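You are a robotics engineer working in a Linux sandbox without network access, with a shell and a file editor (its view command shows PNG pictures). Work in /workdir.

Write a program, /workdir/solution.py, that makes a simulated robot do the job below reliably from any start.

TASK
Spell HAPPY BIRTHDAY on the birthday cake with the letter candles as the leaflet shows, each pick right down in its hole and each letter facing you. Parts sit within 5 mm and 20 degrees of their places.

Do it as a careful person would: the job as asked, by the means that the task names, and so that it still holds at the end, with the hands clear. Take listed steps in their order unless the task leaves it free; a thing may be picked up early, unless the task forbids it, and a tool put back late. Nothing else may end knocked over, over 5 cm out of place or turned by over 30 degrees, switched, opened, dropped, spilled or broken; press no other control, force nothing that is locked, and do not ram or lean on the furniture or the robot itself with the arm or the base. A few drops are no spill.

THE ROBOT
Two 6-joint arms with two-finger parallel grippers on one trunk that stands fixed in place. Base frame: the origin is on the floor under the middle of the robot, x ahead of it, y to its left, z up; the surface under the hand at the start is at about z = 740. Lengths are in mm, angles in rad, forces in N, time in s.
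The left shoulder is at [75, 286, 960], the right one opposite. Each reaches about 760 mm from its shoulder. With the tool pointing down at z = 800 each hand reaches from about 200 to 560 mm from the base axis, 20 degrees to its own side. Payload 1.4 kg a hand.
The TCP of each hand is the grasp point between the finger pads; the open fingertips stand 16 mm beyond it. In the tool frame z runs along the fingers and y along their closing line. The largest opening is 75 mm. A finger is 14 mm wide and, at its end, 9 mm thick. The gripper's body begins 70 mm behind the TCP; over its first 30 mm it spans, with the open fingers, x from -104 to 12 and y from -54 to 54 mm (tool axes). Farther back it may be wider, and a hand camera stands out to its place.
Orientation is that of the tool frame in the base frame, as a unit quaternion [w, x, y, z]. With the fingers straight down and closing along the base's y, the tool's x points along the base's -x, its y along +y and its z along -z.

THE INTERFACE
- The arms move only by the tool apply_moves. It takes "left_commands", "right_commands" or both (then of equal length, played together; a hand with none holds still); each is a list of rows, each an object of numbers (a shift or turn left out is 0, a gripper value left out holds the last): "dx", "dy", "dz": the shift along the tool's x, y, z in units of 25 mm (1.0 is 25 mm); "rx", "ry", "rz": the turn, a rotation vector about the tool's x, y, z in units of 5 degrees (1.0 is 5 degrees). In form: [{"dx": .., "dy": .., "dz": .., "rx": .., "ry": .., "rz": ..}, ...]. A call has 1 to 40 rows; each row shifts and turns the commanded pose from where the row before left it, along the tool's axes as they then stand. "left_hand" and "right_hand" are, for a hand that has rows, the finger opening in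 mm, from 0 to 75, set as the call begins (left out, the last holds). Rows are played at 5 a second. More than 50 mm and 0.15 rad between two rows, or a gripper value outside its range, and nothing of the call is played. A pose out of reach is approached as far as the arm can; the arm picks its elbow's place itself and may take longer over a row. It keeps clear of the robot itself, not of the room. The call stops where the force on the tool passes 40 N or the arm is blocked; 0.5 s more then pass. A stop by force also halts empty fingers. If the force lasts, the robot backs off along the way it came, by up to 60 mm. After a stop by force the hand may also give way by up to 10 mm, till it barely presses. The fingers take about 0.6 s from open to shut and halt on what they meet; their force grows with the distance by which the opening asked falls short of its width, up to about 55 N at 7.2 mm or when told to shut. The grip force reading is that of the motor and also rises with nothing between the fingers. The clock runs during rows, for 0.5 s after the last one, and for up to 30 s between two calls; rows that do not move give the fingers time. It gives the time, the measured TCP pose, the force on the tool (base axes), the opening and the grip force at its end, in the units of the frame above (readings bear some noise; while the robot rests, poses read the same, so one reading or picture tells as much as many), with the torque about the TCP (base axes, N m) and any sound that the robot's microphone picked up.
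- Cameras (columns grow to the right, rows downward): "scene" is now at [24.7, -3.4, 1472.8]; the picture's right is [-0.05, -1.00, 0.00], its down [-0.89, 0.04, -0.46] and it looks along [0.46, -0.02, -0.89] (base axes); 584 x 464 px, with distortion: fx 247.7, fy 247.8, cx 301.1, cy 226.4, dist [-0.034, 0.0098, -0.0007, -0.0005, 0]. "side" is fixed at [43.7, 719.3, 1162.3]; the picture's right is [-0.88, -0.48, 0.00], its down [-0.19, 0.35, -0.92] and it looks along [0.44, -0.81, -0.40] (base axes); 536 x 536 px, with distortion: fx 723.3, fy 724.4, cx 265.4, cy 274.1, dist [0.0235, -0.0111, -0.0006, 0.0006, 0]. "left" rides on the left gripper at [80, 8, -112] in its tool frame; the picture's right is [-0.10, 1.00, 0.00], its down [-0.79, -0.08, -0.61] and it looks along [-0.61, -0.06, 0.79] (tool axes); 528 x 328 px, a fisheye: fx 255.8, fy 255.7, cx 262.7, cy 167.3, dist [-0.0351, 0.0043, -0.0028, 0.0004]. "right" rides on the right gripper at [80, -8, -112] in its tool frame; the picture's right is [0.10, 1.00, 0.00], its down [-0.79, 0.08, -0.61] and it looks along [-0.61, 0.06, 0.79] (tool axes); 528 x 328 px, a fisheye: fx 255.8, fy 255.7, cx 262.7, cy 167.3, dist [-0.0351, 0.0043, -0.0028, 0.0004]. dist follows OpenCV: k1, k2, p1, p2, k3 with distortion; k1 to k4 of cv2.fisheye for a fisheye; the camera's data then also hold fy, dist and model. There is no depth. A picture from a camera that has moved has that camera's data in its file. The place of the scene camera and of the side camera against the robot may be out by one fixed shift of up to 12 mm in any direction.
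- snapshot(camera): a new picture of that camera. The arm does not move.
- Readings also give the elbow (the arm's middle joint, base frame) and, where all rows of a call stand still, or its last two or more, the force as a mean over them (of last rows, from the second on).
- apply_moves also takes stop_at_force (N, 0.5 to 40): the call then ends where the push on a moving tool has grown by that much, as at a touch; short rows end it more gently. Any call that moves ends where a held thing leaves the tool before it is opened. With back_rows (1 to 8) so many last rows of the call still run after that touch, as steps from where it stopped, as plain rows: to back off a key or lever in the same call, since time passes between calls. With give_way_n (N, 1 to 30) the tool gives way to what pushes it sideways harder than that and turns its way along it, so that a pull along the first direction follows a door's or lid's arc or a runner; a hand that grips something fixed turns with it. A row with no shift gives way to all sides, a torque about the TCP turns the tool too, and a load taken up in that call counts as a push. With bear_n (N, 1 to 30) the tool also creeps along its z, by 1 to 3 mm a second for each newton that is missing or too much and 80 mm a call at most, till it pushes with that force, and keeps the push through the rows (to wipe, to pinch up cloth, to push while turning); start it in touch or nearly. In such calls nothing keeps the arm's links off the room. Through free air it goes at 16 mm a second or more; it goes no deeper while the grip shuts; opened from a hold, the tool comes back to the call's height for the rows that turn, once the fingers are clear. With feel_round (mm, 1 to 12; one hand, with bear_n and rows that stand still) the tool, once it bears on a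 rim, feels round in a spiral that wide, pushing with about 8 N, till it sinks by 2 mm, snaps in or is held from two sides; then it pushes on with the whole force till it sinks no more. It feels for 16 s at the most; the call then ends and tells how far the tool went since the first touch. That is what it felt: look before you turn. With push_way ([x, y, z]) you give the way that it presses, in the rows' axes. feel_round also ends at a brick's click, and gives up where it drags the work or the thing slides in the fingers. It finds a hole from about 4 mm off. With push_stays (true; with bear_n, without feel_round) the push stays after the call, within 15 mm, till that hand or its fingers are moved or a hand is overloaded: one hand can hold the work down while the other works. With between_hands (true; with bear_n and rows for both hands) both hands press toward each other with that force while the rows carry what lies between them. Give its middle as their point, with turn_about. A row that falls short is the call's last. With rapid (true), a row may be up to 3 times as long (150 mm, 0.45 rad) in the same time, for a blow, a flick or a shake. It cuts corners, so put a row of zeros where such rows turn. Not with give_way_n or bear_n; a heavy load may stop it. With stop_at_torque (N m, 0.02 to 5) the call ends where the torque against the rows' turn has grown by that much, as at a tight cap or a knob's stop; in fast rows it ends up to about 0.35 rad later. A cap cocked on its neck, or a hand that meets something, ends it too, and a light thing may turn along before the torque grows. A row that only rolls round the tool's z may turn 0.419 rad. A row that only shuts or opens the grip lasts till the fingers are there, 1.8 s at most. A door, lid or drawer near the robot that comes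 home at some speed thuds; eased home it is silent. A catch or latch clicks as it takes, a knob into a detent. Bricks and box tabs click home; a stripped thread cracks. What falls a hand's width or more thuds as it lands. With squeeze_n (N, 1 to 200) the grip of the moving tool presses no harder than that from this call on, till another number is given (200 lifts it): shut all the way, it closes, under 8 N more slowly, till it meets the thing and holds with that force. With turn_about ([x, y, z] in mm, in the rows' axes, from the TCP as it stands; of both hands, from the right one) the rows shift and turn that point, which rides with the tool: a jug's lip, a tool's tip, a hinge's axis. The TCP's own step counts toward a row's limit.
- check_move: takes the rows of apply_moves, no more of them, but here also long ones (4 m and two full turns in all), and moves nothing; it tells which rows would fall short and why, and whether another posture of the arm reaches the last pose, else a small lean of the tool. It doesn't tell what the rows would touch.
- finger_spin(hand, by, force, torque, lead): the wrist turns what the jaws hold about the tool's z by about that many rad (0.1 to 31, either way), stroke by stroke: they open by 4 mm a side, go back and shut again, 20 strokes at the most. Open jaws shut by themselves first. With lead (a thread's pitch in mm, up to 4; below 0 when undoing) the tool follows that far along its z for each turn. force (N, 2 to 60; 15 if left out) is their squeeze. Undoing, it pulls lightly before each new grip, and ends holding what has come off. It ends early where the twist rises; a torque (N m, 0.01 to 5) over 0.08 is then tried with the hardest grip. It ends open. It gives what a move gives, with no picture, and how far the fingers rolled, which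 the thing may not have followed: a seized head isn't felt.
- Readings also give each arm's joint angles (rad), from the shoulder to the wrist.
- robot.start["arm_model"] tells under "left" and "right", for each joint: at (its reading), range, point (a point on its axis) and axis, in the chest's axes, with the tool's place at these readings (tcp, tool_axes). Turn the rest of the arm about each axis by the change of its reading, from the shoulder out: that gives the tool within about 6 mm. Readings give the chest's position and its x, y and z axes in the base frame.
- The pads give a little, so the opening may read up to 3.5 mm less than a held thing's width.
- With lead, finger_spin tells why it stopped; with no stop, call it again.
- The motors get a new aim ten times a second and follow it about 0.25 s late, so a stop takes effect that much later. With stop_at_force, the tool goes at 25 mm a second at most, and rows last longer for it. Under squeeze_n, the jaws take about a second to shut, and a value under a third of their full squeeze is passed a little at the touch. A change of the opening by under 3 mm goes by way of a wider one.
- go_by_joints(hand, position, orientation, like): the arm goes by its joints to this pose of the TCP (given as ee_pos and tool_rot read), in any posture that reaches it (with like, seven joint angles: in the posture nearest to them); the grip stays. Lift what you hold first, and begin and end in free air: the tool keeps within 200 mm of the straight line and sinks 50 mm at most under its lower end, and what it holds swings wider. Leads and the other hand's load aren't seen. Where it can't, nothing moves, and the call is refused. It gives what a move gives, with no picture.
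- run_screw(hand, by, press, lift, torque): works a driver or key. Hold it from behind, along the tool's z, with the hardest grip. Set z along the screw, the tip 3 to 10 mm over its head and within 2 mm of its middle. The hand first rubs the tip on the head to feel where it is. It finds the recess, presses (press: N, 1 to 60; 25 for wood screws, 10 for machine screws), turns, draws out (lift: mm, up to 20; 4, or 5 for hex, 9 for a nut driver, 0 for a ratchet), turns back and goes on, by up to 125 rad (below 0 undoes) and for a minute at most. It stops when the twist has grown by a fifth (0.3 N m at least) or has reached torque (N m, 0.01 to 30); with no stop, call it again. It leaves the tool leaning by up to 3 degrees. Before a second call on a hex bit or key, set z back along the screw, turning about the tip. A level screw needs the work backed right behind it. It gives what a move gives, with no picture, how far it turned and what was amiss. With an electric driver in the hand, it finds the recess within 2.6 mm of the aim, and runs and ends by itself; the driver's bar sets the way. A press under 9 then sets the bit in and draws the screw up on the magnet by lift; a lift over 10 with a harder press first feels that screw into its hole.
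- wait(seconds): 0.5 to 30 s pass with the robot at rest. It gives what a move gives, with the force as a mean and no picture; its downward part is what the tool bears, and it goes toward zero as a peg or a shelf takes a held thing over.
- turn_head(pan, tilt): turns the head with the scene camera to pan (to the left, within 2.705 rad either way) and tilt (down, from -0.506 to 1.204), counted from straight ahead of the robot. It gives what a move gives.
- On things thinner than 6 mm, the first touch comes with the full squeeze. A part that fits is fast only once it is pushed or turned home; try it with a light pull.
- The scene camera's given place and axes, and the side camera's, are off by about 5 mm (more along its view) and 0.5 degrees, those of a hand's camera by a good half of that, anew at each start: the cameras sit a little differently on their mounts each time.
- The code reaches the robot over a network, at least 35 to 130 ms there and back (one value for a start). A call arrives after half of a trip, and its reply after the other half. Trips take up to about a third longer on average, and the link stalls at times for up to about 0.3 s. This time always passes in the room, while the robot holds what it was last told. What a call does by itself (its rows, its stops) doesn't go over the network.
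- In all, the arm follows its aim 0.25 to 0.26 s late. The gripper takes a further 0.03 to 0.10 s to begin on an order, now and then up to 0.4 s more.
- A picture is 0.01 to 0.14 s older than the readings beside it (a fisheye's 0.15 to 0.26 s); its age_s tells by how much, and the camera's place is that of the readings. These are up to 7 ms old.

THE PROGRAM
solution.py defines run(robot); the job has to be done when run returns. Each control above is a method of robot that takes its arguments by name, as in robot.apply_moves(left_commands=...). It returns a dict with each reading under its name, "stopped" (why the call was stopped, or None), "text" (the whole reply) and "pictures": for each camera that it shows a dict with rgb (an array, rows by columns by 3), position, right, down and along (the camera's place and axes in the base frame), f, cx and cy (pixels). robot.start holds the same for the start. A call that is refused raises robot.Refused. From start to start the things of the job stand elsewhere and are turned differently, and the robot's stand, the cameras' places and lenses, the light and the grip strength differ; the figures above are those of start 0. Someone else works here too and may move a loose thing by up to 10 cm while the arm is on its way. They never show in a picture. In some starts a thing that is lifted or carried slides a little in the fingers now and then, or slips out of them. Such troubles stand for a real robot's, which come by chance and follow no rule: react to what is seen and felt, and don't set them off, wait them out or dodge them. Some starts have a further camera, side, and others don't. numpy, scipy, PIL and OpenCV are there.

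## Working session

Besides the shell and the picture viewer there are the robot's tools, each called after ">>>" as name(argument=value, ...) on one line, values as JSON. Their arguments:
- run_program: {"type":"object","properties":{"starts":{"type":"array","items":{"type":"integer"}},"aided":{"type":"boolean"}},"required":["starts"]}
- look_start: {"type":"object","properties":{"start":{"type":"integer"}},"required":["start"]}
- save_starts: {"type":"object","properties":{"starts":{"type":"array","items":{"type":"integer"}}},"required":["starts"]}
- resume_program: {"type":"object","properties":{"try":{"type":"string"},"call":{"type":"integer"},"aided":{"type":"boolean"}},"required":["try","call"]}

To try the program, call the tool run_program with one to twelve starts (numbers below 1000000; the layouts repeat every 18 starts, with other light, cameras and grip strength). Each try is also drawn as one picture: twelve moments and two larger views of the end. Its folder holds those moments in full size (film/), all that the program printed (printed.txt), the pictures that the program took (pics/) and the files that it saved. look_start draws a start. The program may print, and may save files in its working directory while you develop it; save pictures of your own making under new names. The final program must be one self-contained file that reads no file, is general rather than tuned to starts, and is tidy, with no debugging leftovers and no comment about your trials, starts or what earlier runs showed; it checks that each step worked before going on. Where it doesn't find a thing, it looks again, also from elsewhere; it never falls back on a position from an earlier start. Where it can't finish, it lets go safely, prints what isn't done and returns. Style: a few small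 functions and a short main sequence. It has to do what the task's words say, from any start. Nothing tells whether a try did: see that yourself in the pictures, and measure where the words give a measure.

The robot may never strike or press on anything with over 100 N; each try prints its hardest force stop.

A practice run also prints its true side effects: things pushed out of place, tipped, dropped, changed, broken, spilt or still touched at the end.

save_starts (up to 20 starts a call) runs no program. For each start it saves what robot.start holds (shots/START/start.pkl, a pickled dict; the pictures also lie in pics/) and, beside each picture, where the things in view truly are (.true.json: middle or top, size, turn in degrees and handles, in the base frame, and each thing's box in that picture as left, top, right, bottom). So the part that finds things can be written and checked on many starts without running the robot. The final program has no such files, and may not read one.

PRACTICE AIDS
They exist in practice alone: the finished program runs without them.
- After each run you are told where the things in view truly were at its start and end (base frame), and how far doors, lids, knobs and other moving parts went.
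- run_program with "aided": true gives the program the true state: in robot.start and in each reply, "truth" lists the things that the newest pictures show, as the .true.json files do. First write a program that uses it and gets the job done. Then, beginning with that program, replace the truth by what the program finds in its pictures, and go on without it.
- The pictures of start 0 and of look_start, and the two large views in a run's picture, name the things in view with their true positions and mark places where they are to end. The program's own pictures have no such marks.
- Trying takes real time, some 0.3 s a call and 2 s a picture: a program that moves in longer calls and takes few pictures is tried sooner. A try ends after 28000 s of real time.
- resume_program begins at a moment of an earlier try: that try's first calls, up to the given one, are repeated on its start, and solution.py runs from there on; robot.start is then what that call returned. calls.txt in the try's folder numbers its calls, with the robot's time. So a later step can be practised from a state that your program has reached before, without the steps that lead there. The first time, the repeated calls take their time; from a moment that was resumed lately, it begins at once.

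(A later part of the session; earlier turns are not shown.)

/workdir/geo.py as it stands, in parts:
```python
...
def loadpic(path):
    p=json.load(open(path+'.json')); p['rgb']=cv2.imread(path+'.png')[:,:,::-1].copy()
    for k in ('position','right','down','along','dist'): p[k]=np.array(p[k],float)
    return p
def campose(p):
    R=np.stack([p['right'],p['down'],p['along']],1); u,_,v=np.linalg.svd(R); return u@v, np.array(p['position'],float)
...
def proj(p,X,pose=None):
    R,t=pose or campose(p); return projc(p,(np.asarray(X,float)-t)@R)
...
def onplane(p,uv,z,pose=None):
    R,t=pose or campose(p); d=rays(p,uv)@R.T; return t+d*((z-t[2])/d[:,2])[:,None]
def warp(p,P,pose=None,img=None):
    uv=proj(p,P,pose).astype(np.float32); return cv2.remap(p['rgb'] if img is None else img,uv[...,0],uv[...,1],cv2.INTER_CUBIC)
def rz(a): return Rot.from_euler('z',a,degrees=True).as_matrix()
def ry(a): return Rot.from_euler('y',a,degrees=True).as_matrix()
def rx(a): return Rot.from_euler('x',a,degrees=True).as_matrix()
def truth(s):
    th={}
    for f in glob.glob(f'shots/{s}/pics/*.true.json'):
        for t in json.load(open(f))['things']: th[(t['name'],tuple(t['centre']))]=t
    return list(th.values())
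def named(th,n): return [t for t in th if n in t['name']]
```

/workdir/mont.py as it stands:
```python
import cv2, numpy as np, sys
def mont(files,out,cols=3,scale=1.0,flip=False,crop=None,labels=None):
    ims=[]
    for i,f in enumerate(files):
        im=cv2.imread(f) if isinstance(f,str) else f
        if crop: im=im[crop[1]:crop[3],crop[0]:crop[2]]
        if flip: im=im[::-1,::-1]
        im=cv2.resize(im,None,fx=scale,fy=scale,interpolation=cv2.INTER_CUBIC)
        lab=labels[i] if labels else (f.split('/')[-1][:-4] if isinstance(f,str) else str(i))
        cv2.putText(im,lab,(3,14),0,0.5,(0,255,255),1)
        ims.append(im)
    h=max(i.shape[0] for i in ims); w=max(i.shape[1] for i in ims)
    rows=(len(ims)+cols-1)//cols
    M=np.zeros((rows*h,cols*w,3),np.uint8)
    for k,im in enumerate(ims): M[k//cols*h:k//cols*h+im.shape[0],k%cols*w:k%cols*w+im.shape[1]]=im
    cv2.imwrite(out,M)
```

```bash
cd /workdir; ls -la runs/005_start2; tail -42 runs/005_start2/printed.txt | head -26 | cut -c1-330; python3 -c "
from mont import *
import glob
d='runs/005_start2/pics/'
f=sorted(glob.glob(d+'*.png'))[-22:]
print(f)
f=[g for g in f if 'scene' not in g]
mont([g for g in f if 'side' in g][:6],'v/b.png',cols=3,scale=0.9)
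mont([g for g in f if 'side' not in g][-8:][:6],'v/a.png',cols=3,scale=1,flip=True)
"
```

```text
total 47656
drwxr-xr-x 4 agent agent     4096 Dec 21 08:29 .
drwxr-xr-x 6 agent agent     4096 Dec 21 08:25 ..
-rw-r--r-- 1 agent agent     3116 Jan  1  1970 calls.txt
drwxr-xr-x 2 agent agent     4096 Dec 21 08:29 film
-rw-r--r-- 1 agent agent  1189255 Jan  1  1970 film.png
-rw-r--r-- 1 agent agent 47552548 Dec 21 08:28 log.pkl
drwxr-xr-x 2 agent agent     4096 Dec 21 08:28 pics
-rw-r--r-- 1 agent agent    17878 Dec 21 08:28 printed.txt
-rw-r--r-- 1 agent agent     4670 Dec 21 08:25 solution.py
left 109.8 at [489.4 153.4 761.6] err [57.5 21.9  9.6] [ -2.7 -12.7   4.6] F [4.0, 13.4, 15.0] w 0.0 37.1 
right 109.8 at [584.  -91.2 811.4] err [73.9  4.3 59.4] [ -8.2 -30.4 -33.7] F [-13.0, -0.3, 13.2] w 0.1 38.7 
birthday cake [552.0, 16.0, 785.0] 97.0
left 111.8 at [460.5 122.3 763.9] err [80.1 25.6 11.9] [ -2.8 -13.6  -5.1] F [2.0, 10.1, 12.8] w 0.0 36.9 ["right hand out of reach, approached as far as the arm can: row 6 (row 6: the arm can't take that pose from this posture; short by 7.0 mm and 0.052 rad)"]
right 111.8 at [ 589.7 -103.6  811.5] err [ 28.1 -42.9  59.5] [ -8.4 -28.1 -46.9] F [-5.2, 2.6, 9.8] w 0.1 38.4 ["right hand out of reach, approached as far as the arm can: row 6 (row 6: the arm can't take that pose from this posture; short by 7.0 mm and 0.052 rad)"]
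birthday cake [541.0, -1.0, 785.0] 103.0
left 113.0 at [455.5 120.9 764. ] err [103.   -0.1   7. ] [ -3.8 -16.7  -4.9] F [5.4, 10.5, 12.9] w 0.0 37.2 ["right hand out of reach, approached as far as the arm can: row 2 (row 2: the arm can't take that pose from this posture; short by 7.0 mm and 0.0 rad)"]
right 113.0 at [ 594.  -102.8  813.6] err [  4.5 -17.8  56.6] [ -7.8 -29.1 -47.3] F [-4.9, 2.5, 14.5] w 0.1 38.4 ["right hand out of reach, approached as far as the arm can: row 2 (row 2: the arm can't take that pose from this posture; short by 7.0 mm and 0.0 rad)"]
left 114.0 at [447.2 117.9 771.8] err [  94.7   -3.1 -108.2] [ -3.8 -17.8  -5.2] F [-3.2, 1.9, 1.2] w 0.0 0.1 ["right hand out of reach, approached as far as the arm can: row 2 (row 2: the arm can't take that pose from this posture; short by 12.0 mm and 0.0 rad)", 'stops so far: 1, the hardest at 40 N', 'stopped in row 2 (left h
right 114.0 at [ 588.6 -100.   814.1] err [ -0.9 -15.  -65.9] [ -7.8 -27.8 -47.3] F [2.8, 1.6, -1.9] w 0.1 38.9 ["right hand out of reach, approached as far as the arm can: row 2 (row 2: the arm can't take that pose from this posture; short by 12.0 mm and 0.0 rad)", 'stops so far: 1, the hardest at 40 N', 'stopped in row 2 (left
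birthday cake [540.0, -2.0, 785.0] 103.0
left 115.8 at [469.6 153.3 882.8] err [-35.1   2.3   2.8] [ -4.  -15.8  -5.6] F [-3.3, -0.7, -0.3] w 0.0 0.1 ['stops so far: 1, the hardest at 40 N']
right 115.8 at [ 517.2 -112.4  852. ] err [-58.1  42.6 -28. ] [ -8.7 -28.5 -47.2] F [0.7, -0.2, -3.5] w 0.1 38.9 ['stops so far: 1, the hardest at 40 N']
left 117.8 at [494.2 147.7 793.2] err [-10.5  -3.3  18.2] [ -4.  -15.4  -5.5] F [1.7, 0.2, -0.3] w 0.0 0.0 ['stops so far: 2, the hardest at 41 N', 'stopped in row 6 (right hand): the force on the tool passed its limit at 41 N (the readings are from after the stop); the commanded pose is now the measured one']
right 117.8 at [ 509.  -123.3  838.4] err [-66.3  31.7  63.4] [ -8.2 -20.7 -40.2] F [-0.6, -0.6, 1.2] w 0.1 0.1 ['stops so far: 2, the hardest at 41 N', 'stopped in row 6 (right hand): the force on the tool passed its limit at 41 N (the readings are from after the stop); the commanded pose is now the measured one']
left 122.7 at [512.1 146.2 764. ] err [ 7.4 -4.8 12. ] [ -4.  -14.8  -5.5] F [-4.4, 0.2, 4.0] w 0.0 0.0 ['stops so far: 2, the hardest at 41 N']
right 122.7 at [ 565.8 -207.1  780.5] err [ -9.5 -52.1  28.5] [ -8.  -22.2 -41.4] F [-3.6, -0.6, 0.5] w 0.1 0.1 ['stops so far: 2, the hardest at 41 N']
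left 125.2 at [513.6 133.7 764.7] err [ 0.6 18.8 12.7] [ -0.7 -13.3  -4.6] F [-4.4, 6.4, 4.9] w 0.0 0.1 ['stops so far: 2, the hardest at 41 N']
right 125.2 at [ 585.4 -176.6  778.3] err [ 18.4 -57.7  26.3] [ -7.7 -22.5 -41.1] F [-2.2, -1.6, 0.9] w 0.1 0.0 ['stops so far: 2, the hardest at 41 N']
left 127.6 at [506.5 130.7 766. ] err [48.3 44.9 14. ] [  3.2 -19.3 -11.1] F [4.0, 8.0, 8.5] w 0.0 0.1 ["right hand out of reach, approached as far as the arm can: row 7 (row 7: the arm can't take that pose from this posture; short by 3.0 mm and 0.035 rad)", 'stops so far: 2, the hardest at 41 N']
right 127.6 at [ 623.6 -186.1  798.6] err [  1.8 -96.3  46.6] [ -5.2 -24.  -51.6] F [-2.2, 0.8, 2.7] w 0.1 0.0 ["right hand out of reach, approached as far as the arm can: row 7 (row 7: the arm can't take that pose from this posture; short by 3.0 mm and 0.035 rad)", 'stops so far: 2, the hardest at 41 N']
birthday cake [540.0, -2.0, 785.0] 103.0
Traceback (most recent call last):
['runs/005_start2/pics/132_side.png', 'runs/005_start2/pics/134_left.png', 'runs/005_start2/pics/135_right.png', 'runs/005_start2/pics/137_side.png', 'runs/005_start2/pics/138_left.png', 'runs/005_start2/pics/139_right.png', 'runs/005_start2/pics/141_side.png', 'runs/005_start2/pics/142_left.png', 'runs/005_start2/pics/143_right.png', 'runs/005_start2/pics/146_side.png', 'runs/005_start2/pics/148_side.png', 'runs/005_start2/pics/151_scene.png', 'runs/005_start2/pics/154_side.png', 'runs/005_start2/pics/155_left.png', 'runs/005_start2/pics/156_right.png', 'runs/005_start2/pics/159_side.png', 'runs/005_start2/pics/160_left.png', 'runs/005_start2/pics/161_right.png', 'runs/005_start2/pics/163_side.png', 'runs/005_start2/pics/164_left.png', 'runs/005_start2/pics/165_right.png', 'runs/005_start2/pics/167_side.png']
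```

View /workdir/v/b.png

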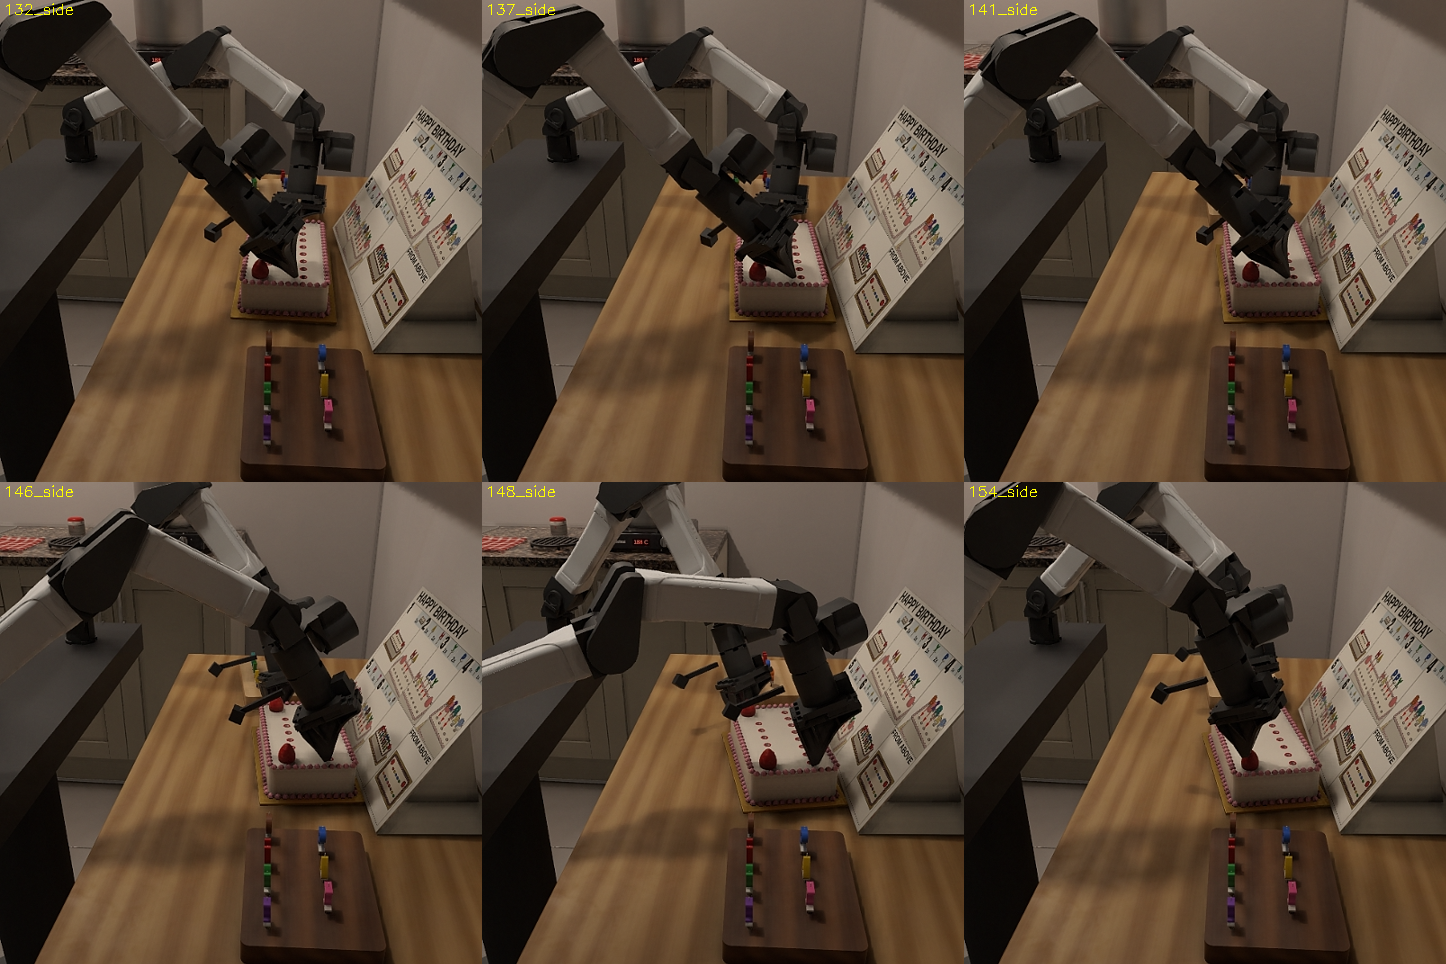

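```bash
cd /workdir; grep -n "reach\|short\|stopped" runs/005_start2/printed.txt | head -8 | cut -c1-420; cat > kin.py <<'EOF'
from geo import *
def quat(q): return Rot.from_quat([q[1],q[2],q[3],q[0]]).as_matrix()
DOWN=np.diag([-1.,1,-1])
def att(yaw,lean=0,roll=0): return rz(yaw)@rx(roll)@ry(-lean)@DOWN
J=[0,1,3,4,5,6]
class Chain:
    def __init__(s,st,h):
        m=st['arm_model'][h]
        s.at=np.array(m['at'])[J]; s.pt=np.array(m['point'])[J]+st['chest position']; s.ax=np.array(m['axis'])[J]; s.rng=np.array(m['range'])[J]
        s.ax/=np.linalg.norm(s.ax,axis=1,keepdims=True)
        s.p=np.array(m['tcp'])+st['chest position']; s.R=np.array(m['tool_axes']).T
    def fk(s,q,jac=False):
        R=np.eye(3); t=np.zeros(3); A=[];P=[]
        for a,p,d in zip(s.ax,s.pt,q-s.at):
            A.append(R@a);P.append(R@p+t)
            Q=cv2.Rodrigues(a*d)[0]; t=t+R@(p-Q@p); R=R@Q
        p=R@s.p+t; A=np.array(A);P=np.array(P)
        if jac: return p,R@s.R,np.r_[np.cross(A,p-P).T,A.T],A,P
        return p,R@s.R
    def ik(s,p,R,q):
        W=np.array([1,1,1,200,200,200.])
        for i in range(40):
            p0,R0,Jm,_,_=s.fk(q,True); e=np.r_[p-p0,cv2.Rodrigues(R@R0.T)[0].ravel()]*W
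            if np.linalg.norm(e)<0.05: break
            Jw=Jm*W[:,None]; dq=np.linalg.solve(Jw.T@Jw+25*np.eye(6),Jw.T@e); q=np.clip(q+dq*min(1,0.4/np.abs(dq).max()),s.rng[:,0],s.rng[:,1])
        return q,np.linalg.norm(e)
EOF
python3 -c "
from kin import *
np.set_printoptions(precision=3,suppress=True,linewidth=200)
L=pickle.load(open('runs/005_start2/log.pkl','rb'))
st=L[0][1]
for h in ('left','right'):
    c=Chain(st,h); E=[]
    for l in L:
        if l[0]=='move':
            o=l[1]; p,R=c.fk(np.array(o[h+'_joint angles'])[J])
            E.append(np.r_[p-o[h+'_ee_pos'],np.degrees(Rot.from_matrix(R@quat(o[h+'_tool_rot']).T).as_rotvec())])
    E=np.array(E); print(E.mean(0),E.std(0),abs(E).max(0))
    print(c.fk(np.array([0,0,np.pi/2,np.pi/2,np.pi/2,0]),True))
c=Chain(st,'left')
for z in (756,830,880):
  for yaw,lean in((0,0),(-90,0),(-90,20),(-90,35),(0,20)):
    out=[]
    for y in (400,300,200,100,0,-100,-200):
        q=c.at; best=0
        for x in range(300,760,10):
            q,e=c.ik(np.array([x,y,z]),att(yaw,lean),q)
            if e<0.5 and q[2]>0.25: best=x
        out.append(best)
    print(z,yaw,lean,out)
"
```

```text
8:left 13.5 at [500.4  26.  883.4] err [1.7 0.5 4.9] [-1.4 -2.1 -3.9] F [-6.6, 3.5, -0.7] w 8.2 0.0 ["left hand out of reach, approached as far as the arm can: row 12 (row 12: the arm can't take that pose from this posture; short by 5.0 mm and 0.052 rad)"]
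17:left 33.0 at [449.3 -48.5 882.1] err [10.4  7.2 -9. ] [-4.5 -4.2  1.1] F [-1.6, 2.4, -1.1] w 8.2 0.0 ['left hand out of reach, approached as far as the arm can: row 5 (row 5: joint 4 at its end (1 is at the shoulder); short by 18.0 mm and 0.07 rad)']
23:left 43.6 at [490.  -36.6 903.7] err [-18.1  32.8  -0.2] [-0.4 -0.6  0.9] F [-2.4, 1.9, -0.2] w 8.2 0.0 ["left hand out of reach, approached as far as the arm can: row 6 (row 6: the arm can't take that pose from this posture; short by 16.0 mm and 0.0 rad)"]
28:left 51.4 at [477.4 -15.3 885.7] err [-27.2  44.8 -17.2] [-10.8  -3.5   1.1] F [-4.3, 4.0, -1.1] w 8.2 0.0 ['left hand out of reach, approached as far as the arm can: row 3 (row 3: joint 4 at its end (1 is at the shoulder); short by 9.0 mm and 0.017 rad)']
30:left 54.9 at [486.4 -15.  872.3] err [-14.5  16.3   1.7] [-8.7 -1.1  1.1] F [-3.7, 3.0, 0.2] w 8.2 0.0 ["left hand out of reach, approached as far as the arm can: row 5 (row 5: the arm can't take that pose from this posture; short by 11.0 mm and 0.0 rad)"]
35:right 65.5 at [443.2 -12.5 890.4] err [-27.7 -86.2   0.2] [ -1.6   2.8 -21.4] F [4.5, 3.4, -0.1] w 8.0 0.0 ['right hand out of reach, approached as far as the arm can: row 6 (row 6: joint 4 at its end (1 is at the shoulder); short by 30.0 mm and 0.122 rad)']
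36:right 66.4 at [445.3 -11.  895.9] err [-49.3 -51.8 -12.3] [-1.7  3.7  0.6] F [-1.9, -1.0, 0.5] w 8.0 0.0 ['right hand out of reach, approached as far as the arm can: row 1 (row 1: joint 4 at its end (1 is at the shoulder); short by 17.0 mm and 0.087 rad)']
37:right 67.4 at [445.6  -9.9 891.5] err [-28.9 -90.6  20. ] [ -2.9   4.3 -17.2] F [-1.3, -0.2, -0.4] w 8.0 0.0 ['right hand out of reach, approached as far as the arm can: row 1 (row 1: joint 4 at its end (1 is at the shoulder); short by 22.0 mm and 0.07 rad)']
[-0.191  0.296  0.156  0.013 -0.009 -0.004] [0.27  0.267 0.275 0.048 0.06  0.075] [0.866 1.13  0.782 0.107 0.159 0.166]
(array([ 280.841,  300.315, 1043.787]), array([[-1., -0., -0.],
       [-0.,  1.,  0.],
       [ 0.,  0., -1.]]), array([[   0.015,   83.687, -180.264, -240.27 ,   -0.016,   -0.037],
       [-220.941,    0.003,   -0.007,   -0.01 ,  166.325,  -44.044],
       [   0.   , -200.938, -200.959,   44.036,    0.034,   -0.005],
       [   0.   ,   -0.   ,   -0.   ,   -0.   ,    1.   ,    0.   ],
       [   0.   ,    1.   ,    1.   ,    1.   ,    0.   ,   -0.   ],
       [  -1.   ,    0.   ,    0.   ,   -0.   ,   -0.   ,    1.   ]]), array([[ 0.,  0., -1.],
       [-0.,  1.,  0.],
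       [-0.,  1.,  0.],
       [-0.,  1., -0.],
       [ 1.,  0., -0.],
       [ 0., -0.,  1.]]), array([[  59.9  ,  300.3  ,  919.2  ],
       [  79.902,  300.24 ,  960.1  ],
       [  79.881,  300.288, 1224.051],
       [ 324.877,  300.239, 1284.058],
       [ 364.332,  300.288, 1210.103],
       [ 324.894,  300.263, 1174.851]]))
[-0.245  0.266  0.062  0.059 -0.    -0.017] [0.228 0.278 0.273 0.073 0.072 0.054] [0.84  0.777 0.873 0.166 0.175 0.138]
(array([ 280.831, -299.781, 1043.789]), array([[-1.,  0.,  0.],
       [ 0.,  1., -0.],
       [ 0., -0., -1.]]), array([[   0.081,   83.689, -180.288, -240.265,   -0.005,   -0.078],
       [ 220.931,   -0.002,    0.005,    0.007, -166.341,   44.043],
       [  -0.   , -200.962, -200.869,   44.087,    0.016,   -0.003],
       [   0.   ,    0.   ,    0.   ,    0.   ,   -1.   ,    0.   ],
       [   0.   ,    1.   ,    1.   ,    1.   ,    0.   ,   -0.   ],
       [   1.   ,    0.   ,    0.   ,    0.   ,    0.   ,   -1.   ]]), array([[ 0.,  0.,  1.],
       [ 0.,  1.,  0.],
       [ 0.,  1.,  0.],
       [ 0.,  1.,  0.],
       [-1.,  0.,  0.],
       [ 0., -0., -1.]]), array([[  59.9  , -299.7  ,  919.2  ],
       [  79.869, -299.644,  960.1  ],
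       [  79.962, -299.687, 1224.077],
       [ 324.918, -299.74 , 1284.053],
       [ 364.405, -299.767, 1210.125],
       [ 324.873, -299.694, 1174.75 ]]))
756 0 0 [540, 550, 540, 510, 450, 370, 0]
756 -90 0 [590, 590, 570, 530, 460, 350, 0]
756 -90 20 [570, 590, 590, 570, 520, 450, 330]
756 -90 35 [550, 580, 590, 590, 560, 500, 420]
756 0 20 [620, 630, 620, 590, 540, 450, 0]
830 0 0 [530, 540, 530, 500, 440, 350, 0]
830 -90 0 [580, 580, 560, 520, 450, 330, 0]
830 -90 20 [560, 580, 580, 550, 510, 440, 310]
830 -90 35 [530, 570, 580, 580, 550, 490, 400]
830 0 20 [610, 620, 610, 580, 530, 430, 0]
880 0 0 [510, 520, 510, 480, 420, 320, 0]
880 -90 0 [560, 560, 540, 500, 430, 300, 0]
880 -90 20 [530, 560, 560, 540, 490, 420, 0]
880 -90 35 [490, 550, 570, 560, 530, 480, 390]
880 0 20 [600, 610, 600, 570, 510, 410, 0]
```

```bash
cd /workdir
python3 -c "
from kin import *
from mont import *
ims=[]
for s in (0,3,9,13):
    p=loadpic(f'shots/{s}/pics/000_side'); t=named(truth(s),'cake')[0]
    U,V=np.meshgrid(np.arange(-150,150,.4),np.arange(100,-100,-.4))
    P=np.stack([U,V,U*0],-1)@rz(t['yaw']).T+[t['centre'][0],t['centre'][1],804]
    ims.append(warp(p,P)[:,:,::-1].copy())
mont(ims,'v/a.png',cols=2)
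L=pickle.load(open('runs/005_start2/log.pkl','rb'))
S=[l for l in L if l[0]=='snap' and l[1] in('left','right')]
mont([S[i][2]['pictures'][S[i][1]]['rgb'][:,:,::-1].copy() for i in (0,3,15,17,20,22)],'v/b.png',flip=True)
"
```

```text
(no output)
```

View /workdir/v/a.png

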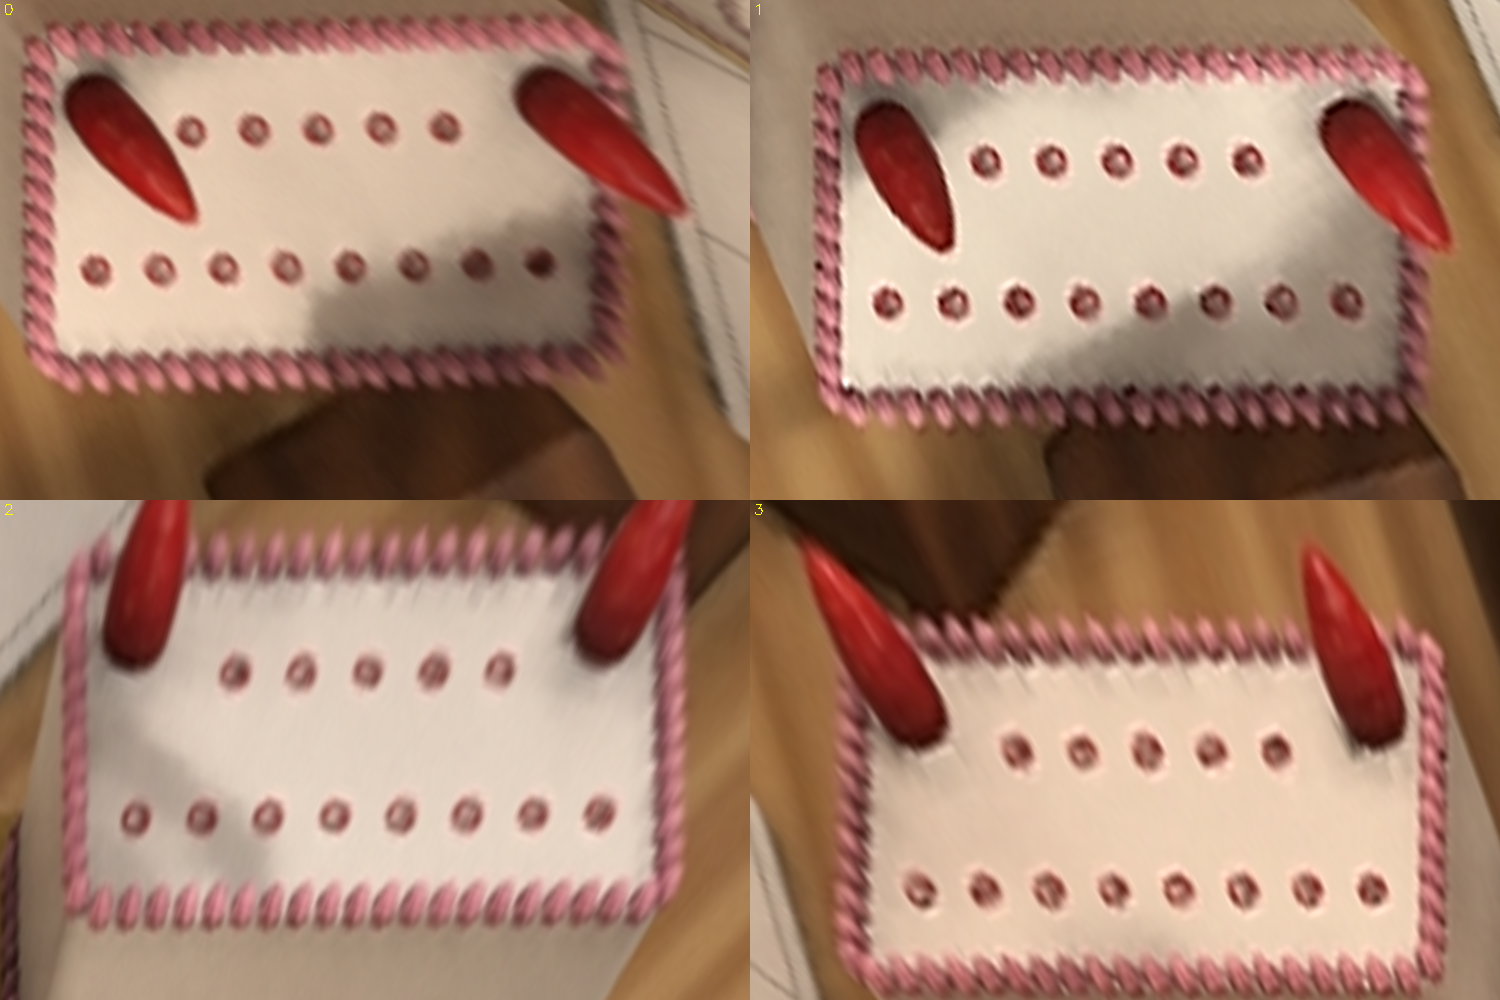

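View /workdir/v/b.png

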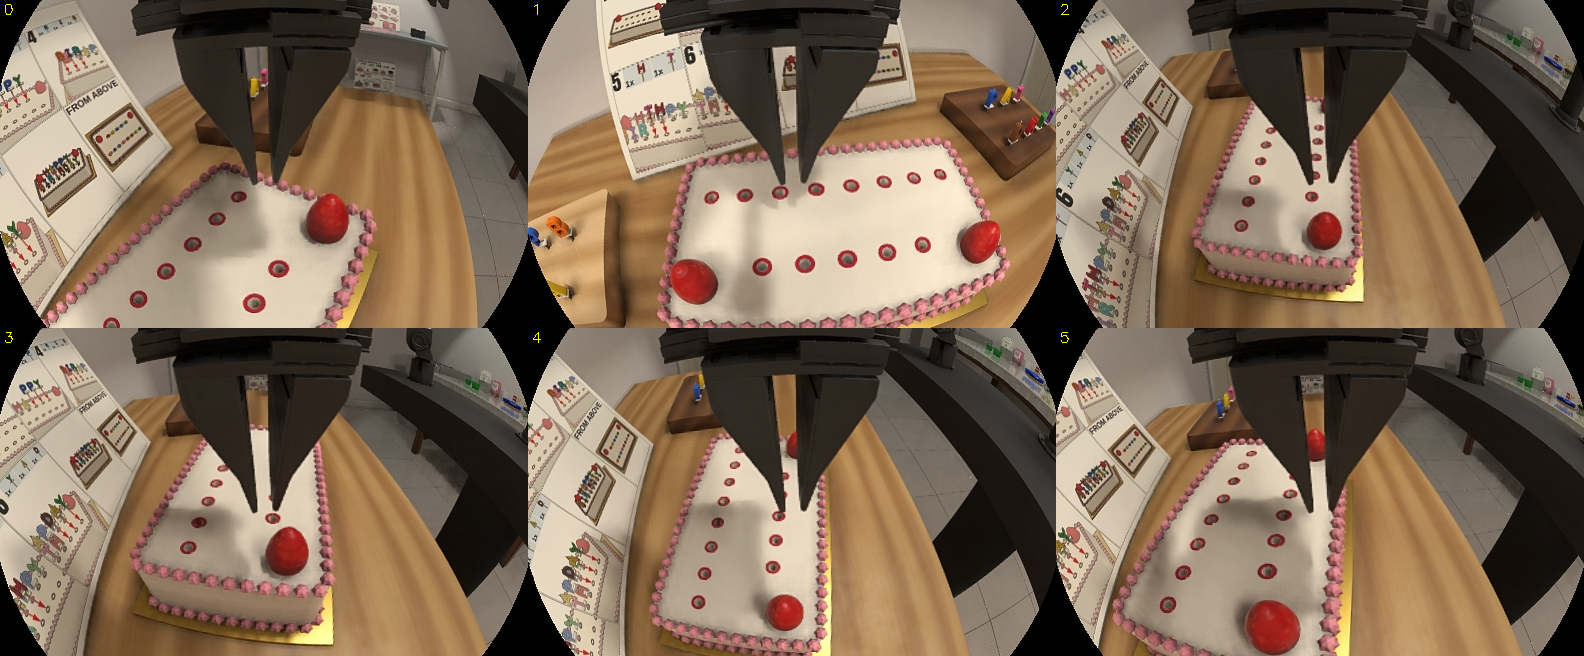

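```bash
cd /workdir; cat > an1.py <<'EOF'
from kin import *
from mont import *
from scipy.optimize import least_squares
from scipy import ndimage as ndi
np.set_printoptions(precision=2,suppress=True,linewidth=200)
L=pickle.load(open('runs/005_start2/log.pkl','rb'))
S=[l for l in L if l[0]=='snap' and l[1] in('left','right')][:52]
H=np.array([[26*(i-2),28,0] for i in range(5)]+[[26*(i-3.5),-28,0] for i in range(8)],float)
Rc=rz(79); c=np.array([471,18,804.])
W=H@Rc.T+c
def rings(p):
    f=np.log(p['rgb'].astype(float)+10); r=f[...,0]-f[...,1]
    m=ndi.binary_fill_holes(r>0.45); lab,n=ndi.label(m); out=[]
    for i,sl in enumerate(ndi.find_objects(lab)):
        k=lab==i+1; a=k.sum()
        if 40<a<600:
            ring=ndi.binary_dilation(k,iterations=4)&~ndi.binary_dilation(k,iterations=2)
            if (r[ring]<0.22).all() and p['rgb'][ring].sum(1).min()>200:
                k2=ndi.binary_dilation(k,iterations=2); w=np.clip((r-0.15)/0.6,0,1)*k2; w=np.maximum(w,ndi.binary_erosion(k))
                out.append(ndi.center_of_mass(w)[::-1])
    return np.array(out)
res=[]
for l in S:
    p=l[2]['pictures'][l[1]]; uv=rings(p)
    if len(uv)<5: print('few');continue
    R0,t0=campose(p); best=None
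    Q=onplane(p,uv,804)
    def pose(x): return Rot.from_rotvec(x[:3]).as_matrix()@R0,t0+x[3:]
    for j in range(13):
      for k in (0,len(uv)//2):
        d=W[j]-Q[k]
        if np.linalg.norm(d)>35: continue
        x=np.r_[0,0,0,d]
        for it in range(3):
            D=np.linalg.norm(proj(p,W,pose(x))[None]-uv[:,None],axis=2); a=D.argmin(1)
            r=least_squares(lambda x:np.r_[(proj(p,W[a],pose(x))-uv).ravel(),x[:3]*2,x[3:]*0.003],x,loss='soft_l1',x_scale=[.01]*3+[1]*3); x=r.x
        sc=r.cost+np.linalg.norm(x[3:])*0.02
        if best is None or sc<best[0]: best=(sc,x,a,r)
    if best is None: continue
    sc,x,a,r=best
    if (a<5).sum()<2 or (a>=5).sum()<2: continue
    res.append(dict(h=l[1],p=p,uv=uv,a=a,pose=pose(x),o=l[3],x=x))
    print(l[1],len(uv),'rms',np.sqrt((r.fun[:-6]**2).mean()).round(2),np.degrees(x[:3]),x[3:],np.array(l[3][l[1]+'_joint angles'])[J])
pickle.dump(res,open('pnp1.pkl','wb'))
ims=[]
for r in res[:30:8]:
    U,V=np.meshgrid(np.arange(-140,140,.36),np.arange(90,-90,-.36))
    ims.append(warp(r['p'],np.stack([U,V,U*0],-1)@Rc.T+c,r['pose'])[:,:,::-1].copy())
mont(ims,'v/a.png',cols=2)
EOF
python3 an1.py
```

```text
left 8 rms 0.83 [ 3.52  0.92 -1.73] [ 9.76  3.68 -7.62] [ 0.74  0.96  0.86  0.98  1.46 -0.32]
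left 10 rms 0.05 [ 2.57  1.3  -2.2 ] [ 4.44 -6.01 -8.37] [ 0.47  0.81  1.06  1.15  1.19 -1.22]
left 7 rms 0.06 [ 2.71  1.36 -2.15] [ 8.91 -3.69 -7.45] [ 0.52  0.57  1.53  0.86  1.3  -0.96]
left 12 rms 0.06 [ 5.95  6.7  -2.15] [ -5.66  14.36 -25.79] [0.55 1.18 0.36 1.39 1.64 0.42]
left 10 rms 0.03 [ 3.3   2.16 -2.27] [15.93  4.34 -4.57] [0.59 0.65 1.32 0.99 1.76 0.79]
left 12 rms 40.47 [ 2.39  1.89 -2.08] [ 7.95 -0.56 -8.41] [ 0.41  0.81  1.03  1.01  1.52 -0.17]
left 10 rms 9.07 [ 5.94  1.06 -1.75] [-10.93 -18.43 -27.27] [ 0.73  1.11  0.43  1.36  1.45 -0.53]
left 10 rms 0.07 [ 2.54  1.77 -2.36] [ 8.15  2.57 -7.96] [0.47 0.78 1.04 1.16 1.57 0.05]
left 11 rms 60.79 [ 3.87  3.16 -2.34] [15.09 -0.61 -4.11] [ 0.6   0.81  1.08  1.08  1.51 -0.39]
left 10 rms 0.08 [ 2.93  1.15 -2.24] [ 5.99 -5.44 -7.52] [ 0.56  0.7   1.35  0.95  1.23 -1.15]
left 11 rms 0.07 [ 2.41  1.78 -2.52] [ 6.29  4.18 -8.62] [0.48 0.96 0.84 1.3  1.57 0.42]
left 11 rms 0.04 [ 4.99  2.99 -2.21] [  0.34  14.35 -18.58] [0.72 1.21 0.3  1.39 1.58 0.17]
left 9 rms 5.16 [ 6.65  4.85 -1.81] [-12.71 -20.47 -24.76] [ 0.58  1.14  0.33  1.41  1.39 -0.93]
left 12 rms 3.8 [ 2.59  2.02 -2.49] [  5.59 -26.78  -9.3 ] [ 0.61  0.81  0.98  1.23  1.42 -0.89]
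few
left 8 rms 8.69 [ 6.22 -0.16 -0.93] [-17.31 -24.25 -18.39] [ 0.62  1.18  0.29  1.37  1.25 -0.81]
left 7 rms 0.04 [ 1.83 -0.6  -2.01] [12.97 -9.37  0.15] [ 0.46  0.51  1.47  0.96  1.26 -0.99]
left 8 rms 0.03 [ 2.68  1.54 -2.31] [ 8.67 -2.29 -8.39] [ 0.59  0.74  1.1   1.24  1.47 -0.97]
left 9 rms 0.04 [ 2.88  1.24 -2.09] [ 7.83 -3.15 -7.45] [ 0.57  0.61  1.49  0.86  1.3  -0.94]
left 10 rms 6.27 [ 6.29  3.19 -1.64] [-12.79 -17.82 -22.46] [ 0.67  1.18  0.34  1.43  1.44 -0.87]
left 8 rms 6.72 [ 5.88  3.71 -2.15] [-10.8  -19.68 -24.12] [ 0.64  1.22  0.33  1.42  1.36 -0.94]
right 10 rms 43.77 [ 0.91 -3.22  1.13] [-0.4  10.06  4.44] [0.64 1.16 0.37 1.53 1.56 0.03]
right 9 rms 0.05 [-0.22 -2.92  0.97] [-7.88  7.82 -4.9 ] [0.64 1.18 0.33 1.55 1.56 0.04]
right 9 rms 0.04 [-0.26 -2.88  0.94] [-8.04  7.12 -5.3 ] [0.64 1.17 0.35 1.53 1.56 0.04]
right 10 rms 0.05 [-0.27 -2.7   0.91] [-5.61  7.88 -4.29] [ 0.68  1.2   0.29  1.5   1.5  -0.15]
right 11 rms 42.14 [-1.1  -2.57  1.49] [-6.73 10.6  -7.25] [0.61 0.88 0.84 1.53 1.96 1.61]
right 10 rms 0.52 [-1.35 -4.94  1.47] [-14.56  10.76 -10.59] [0.6  0.88 0.83 1.53 1.96 1.61]
few
few
few
few
few
few
few
few
few
few
few
few
few
few
few
few
few
few
```

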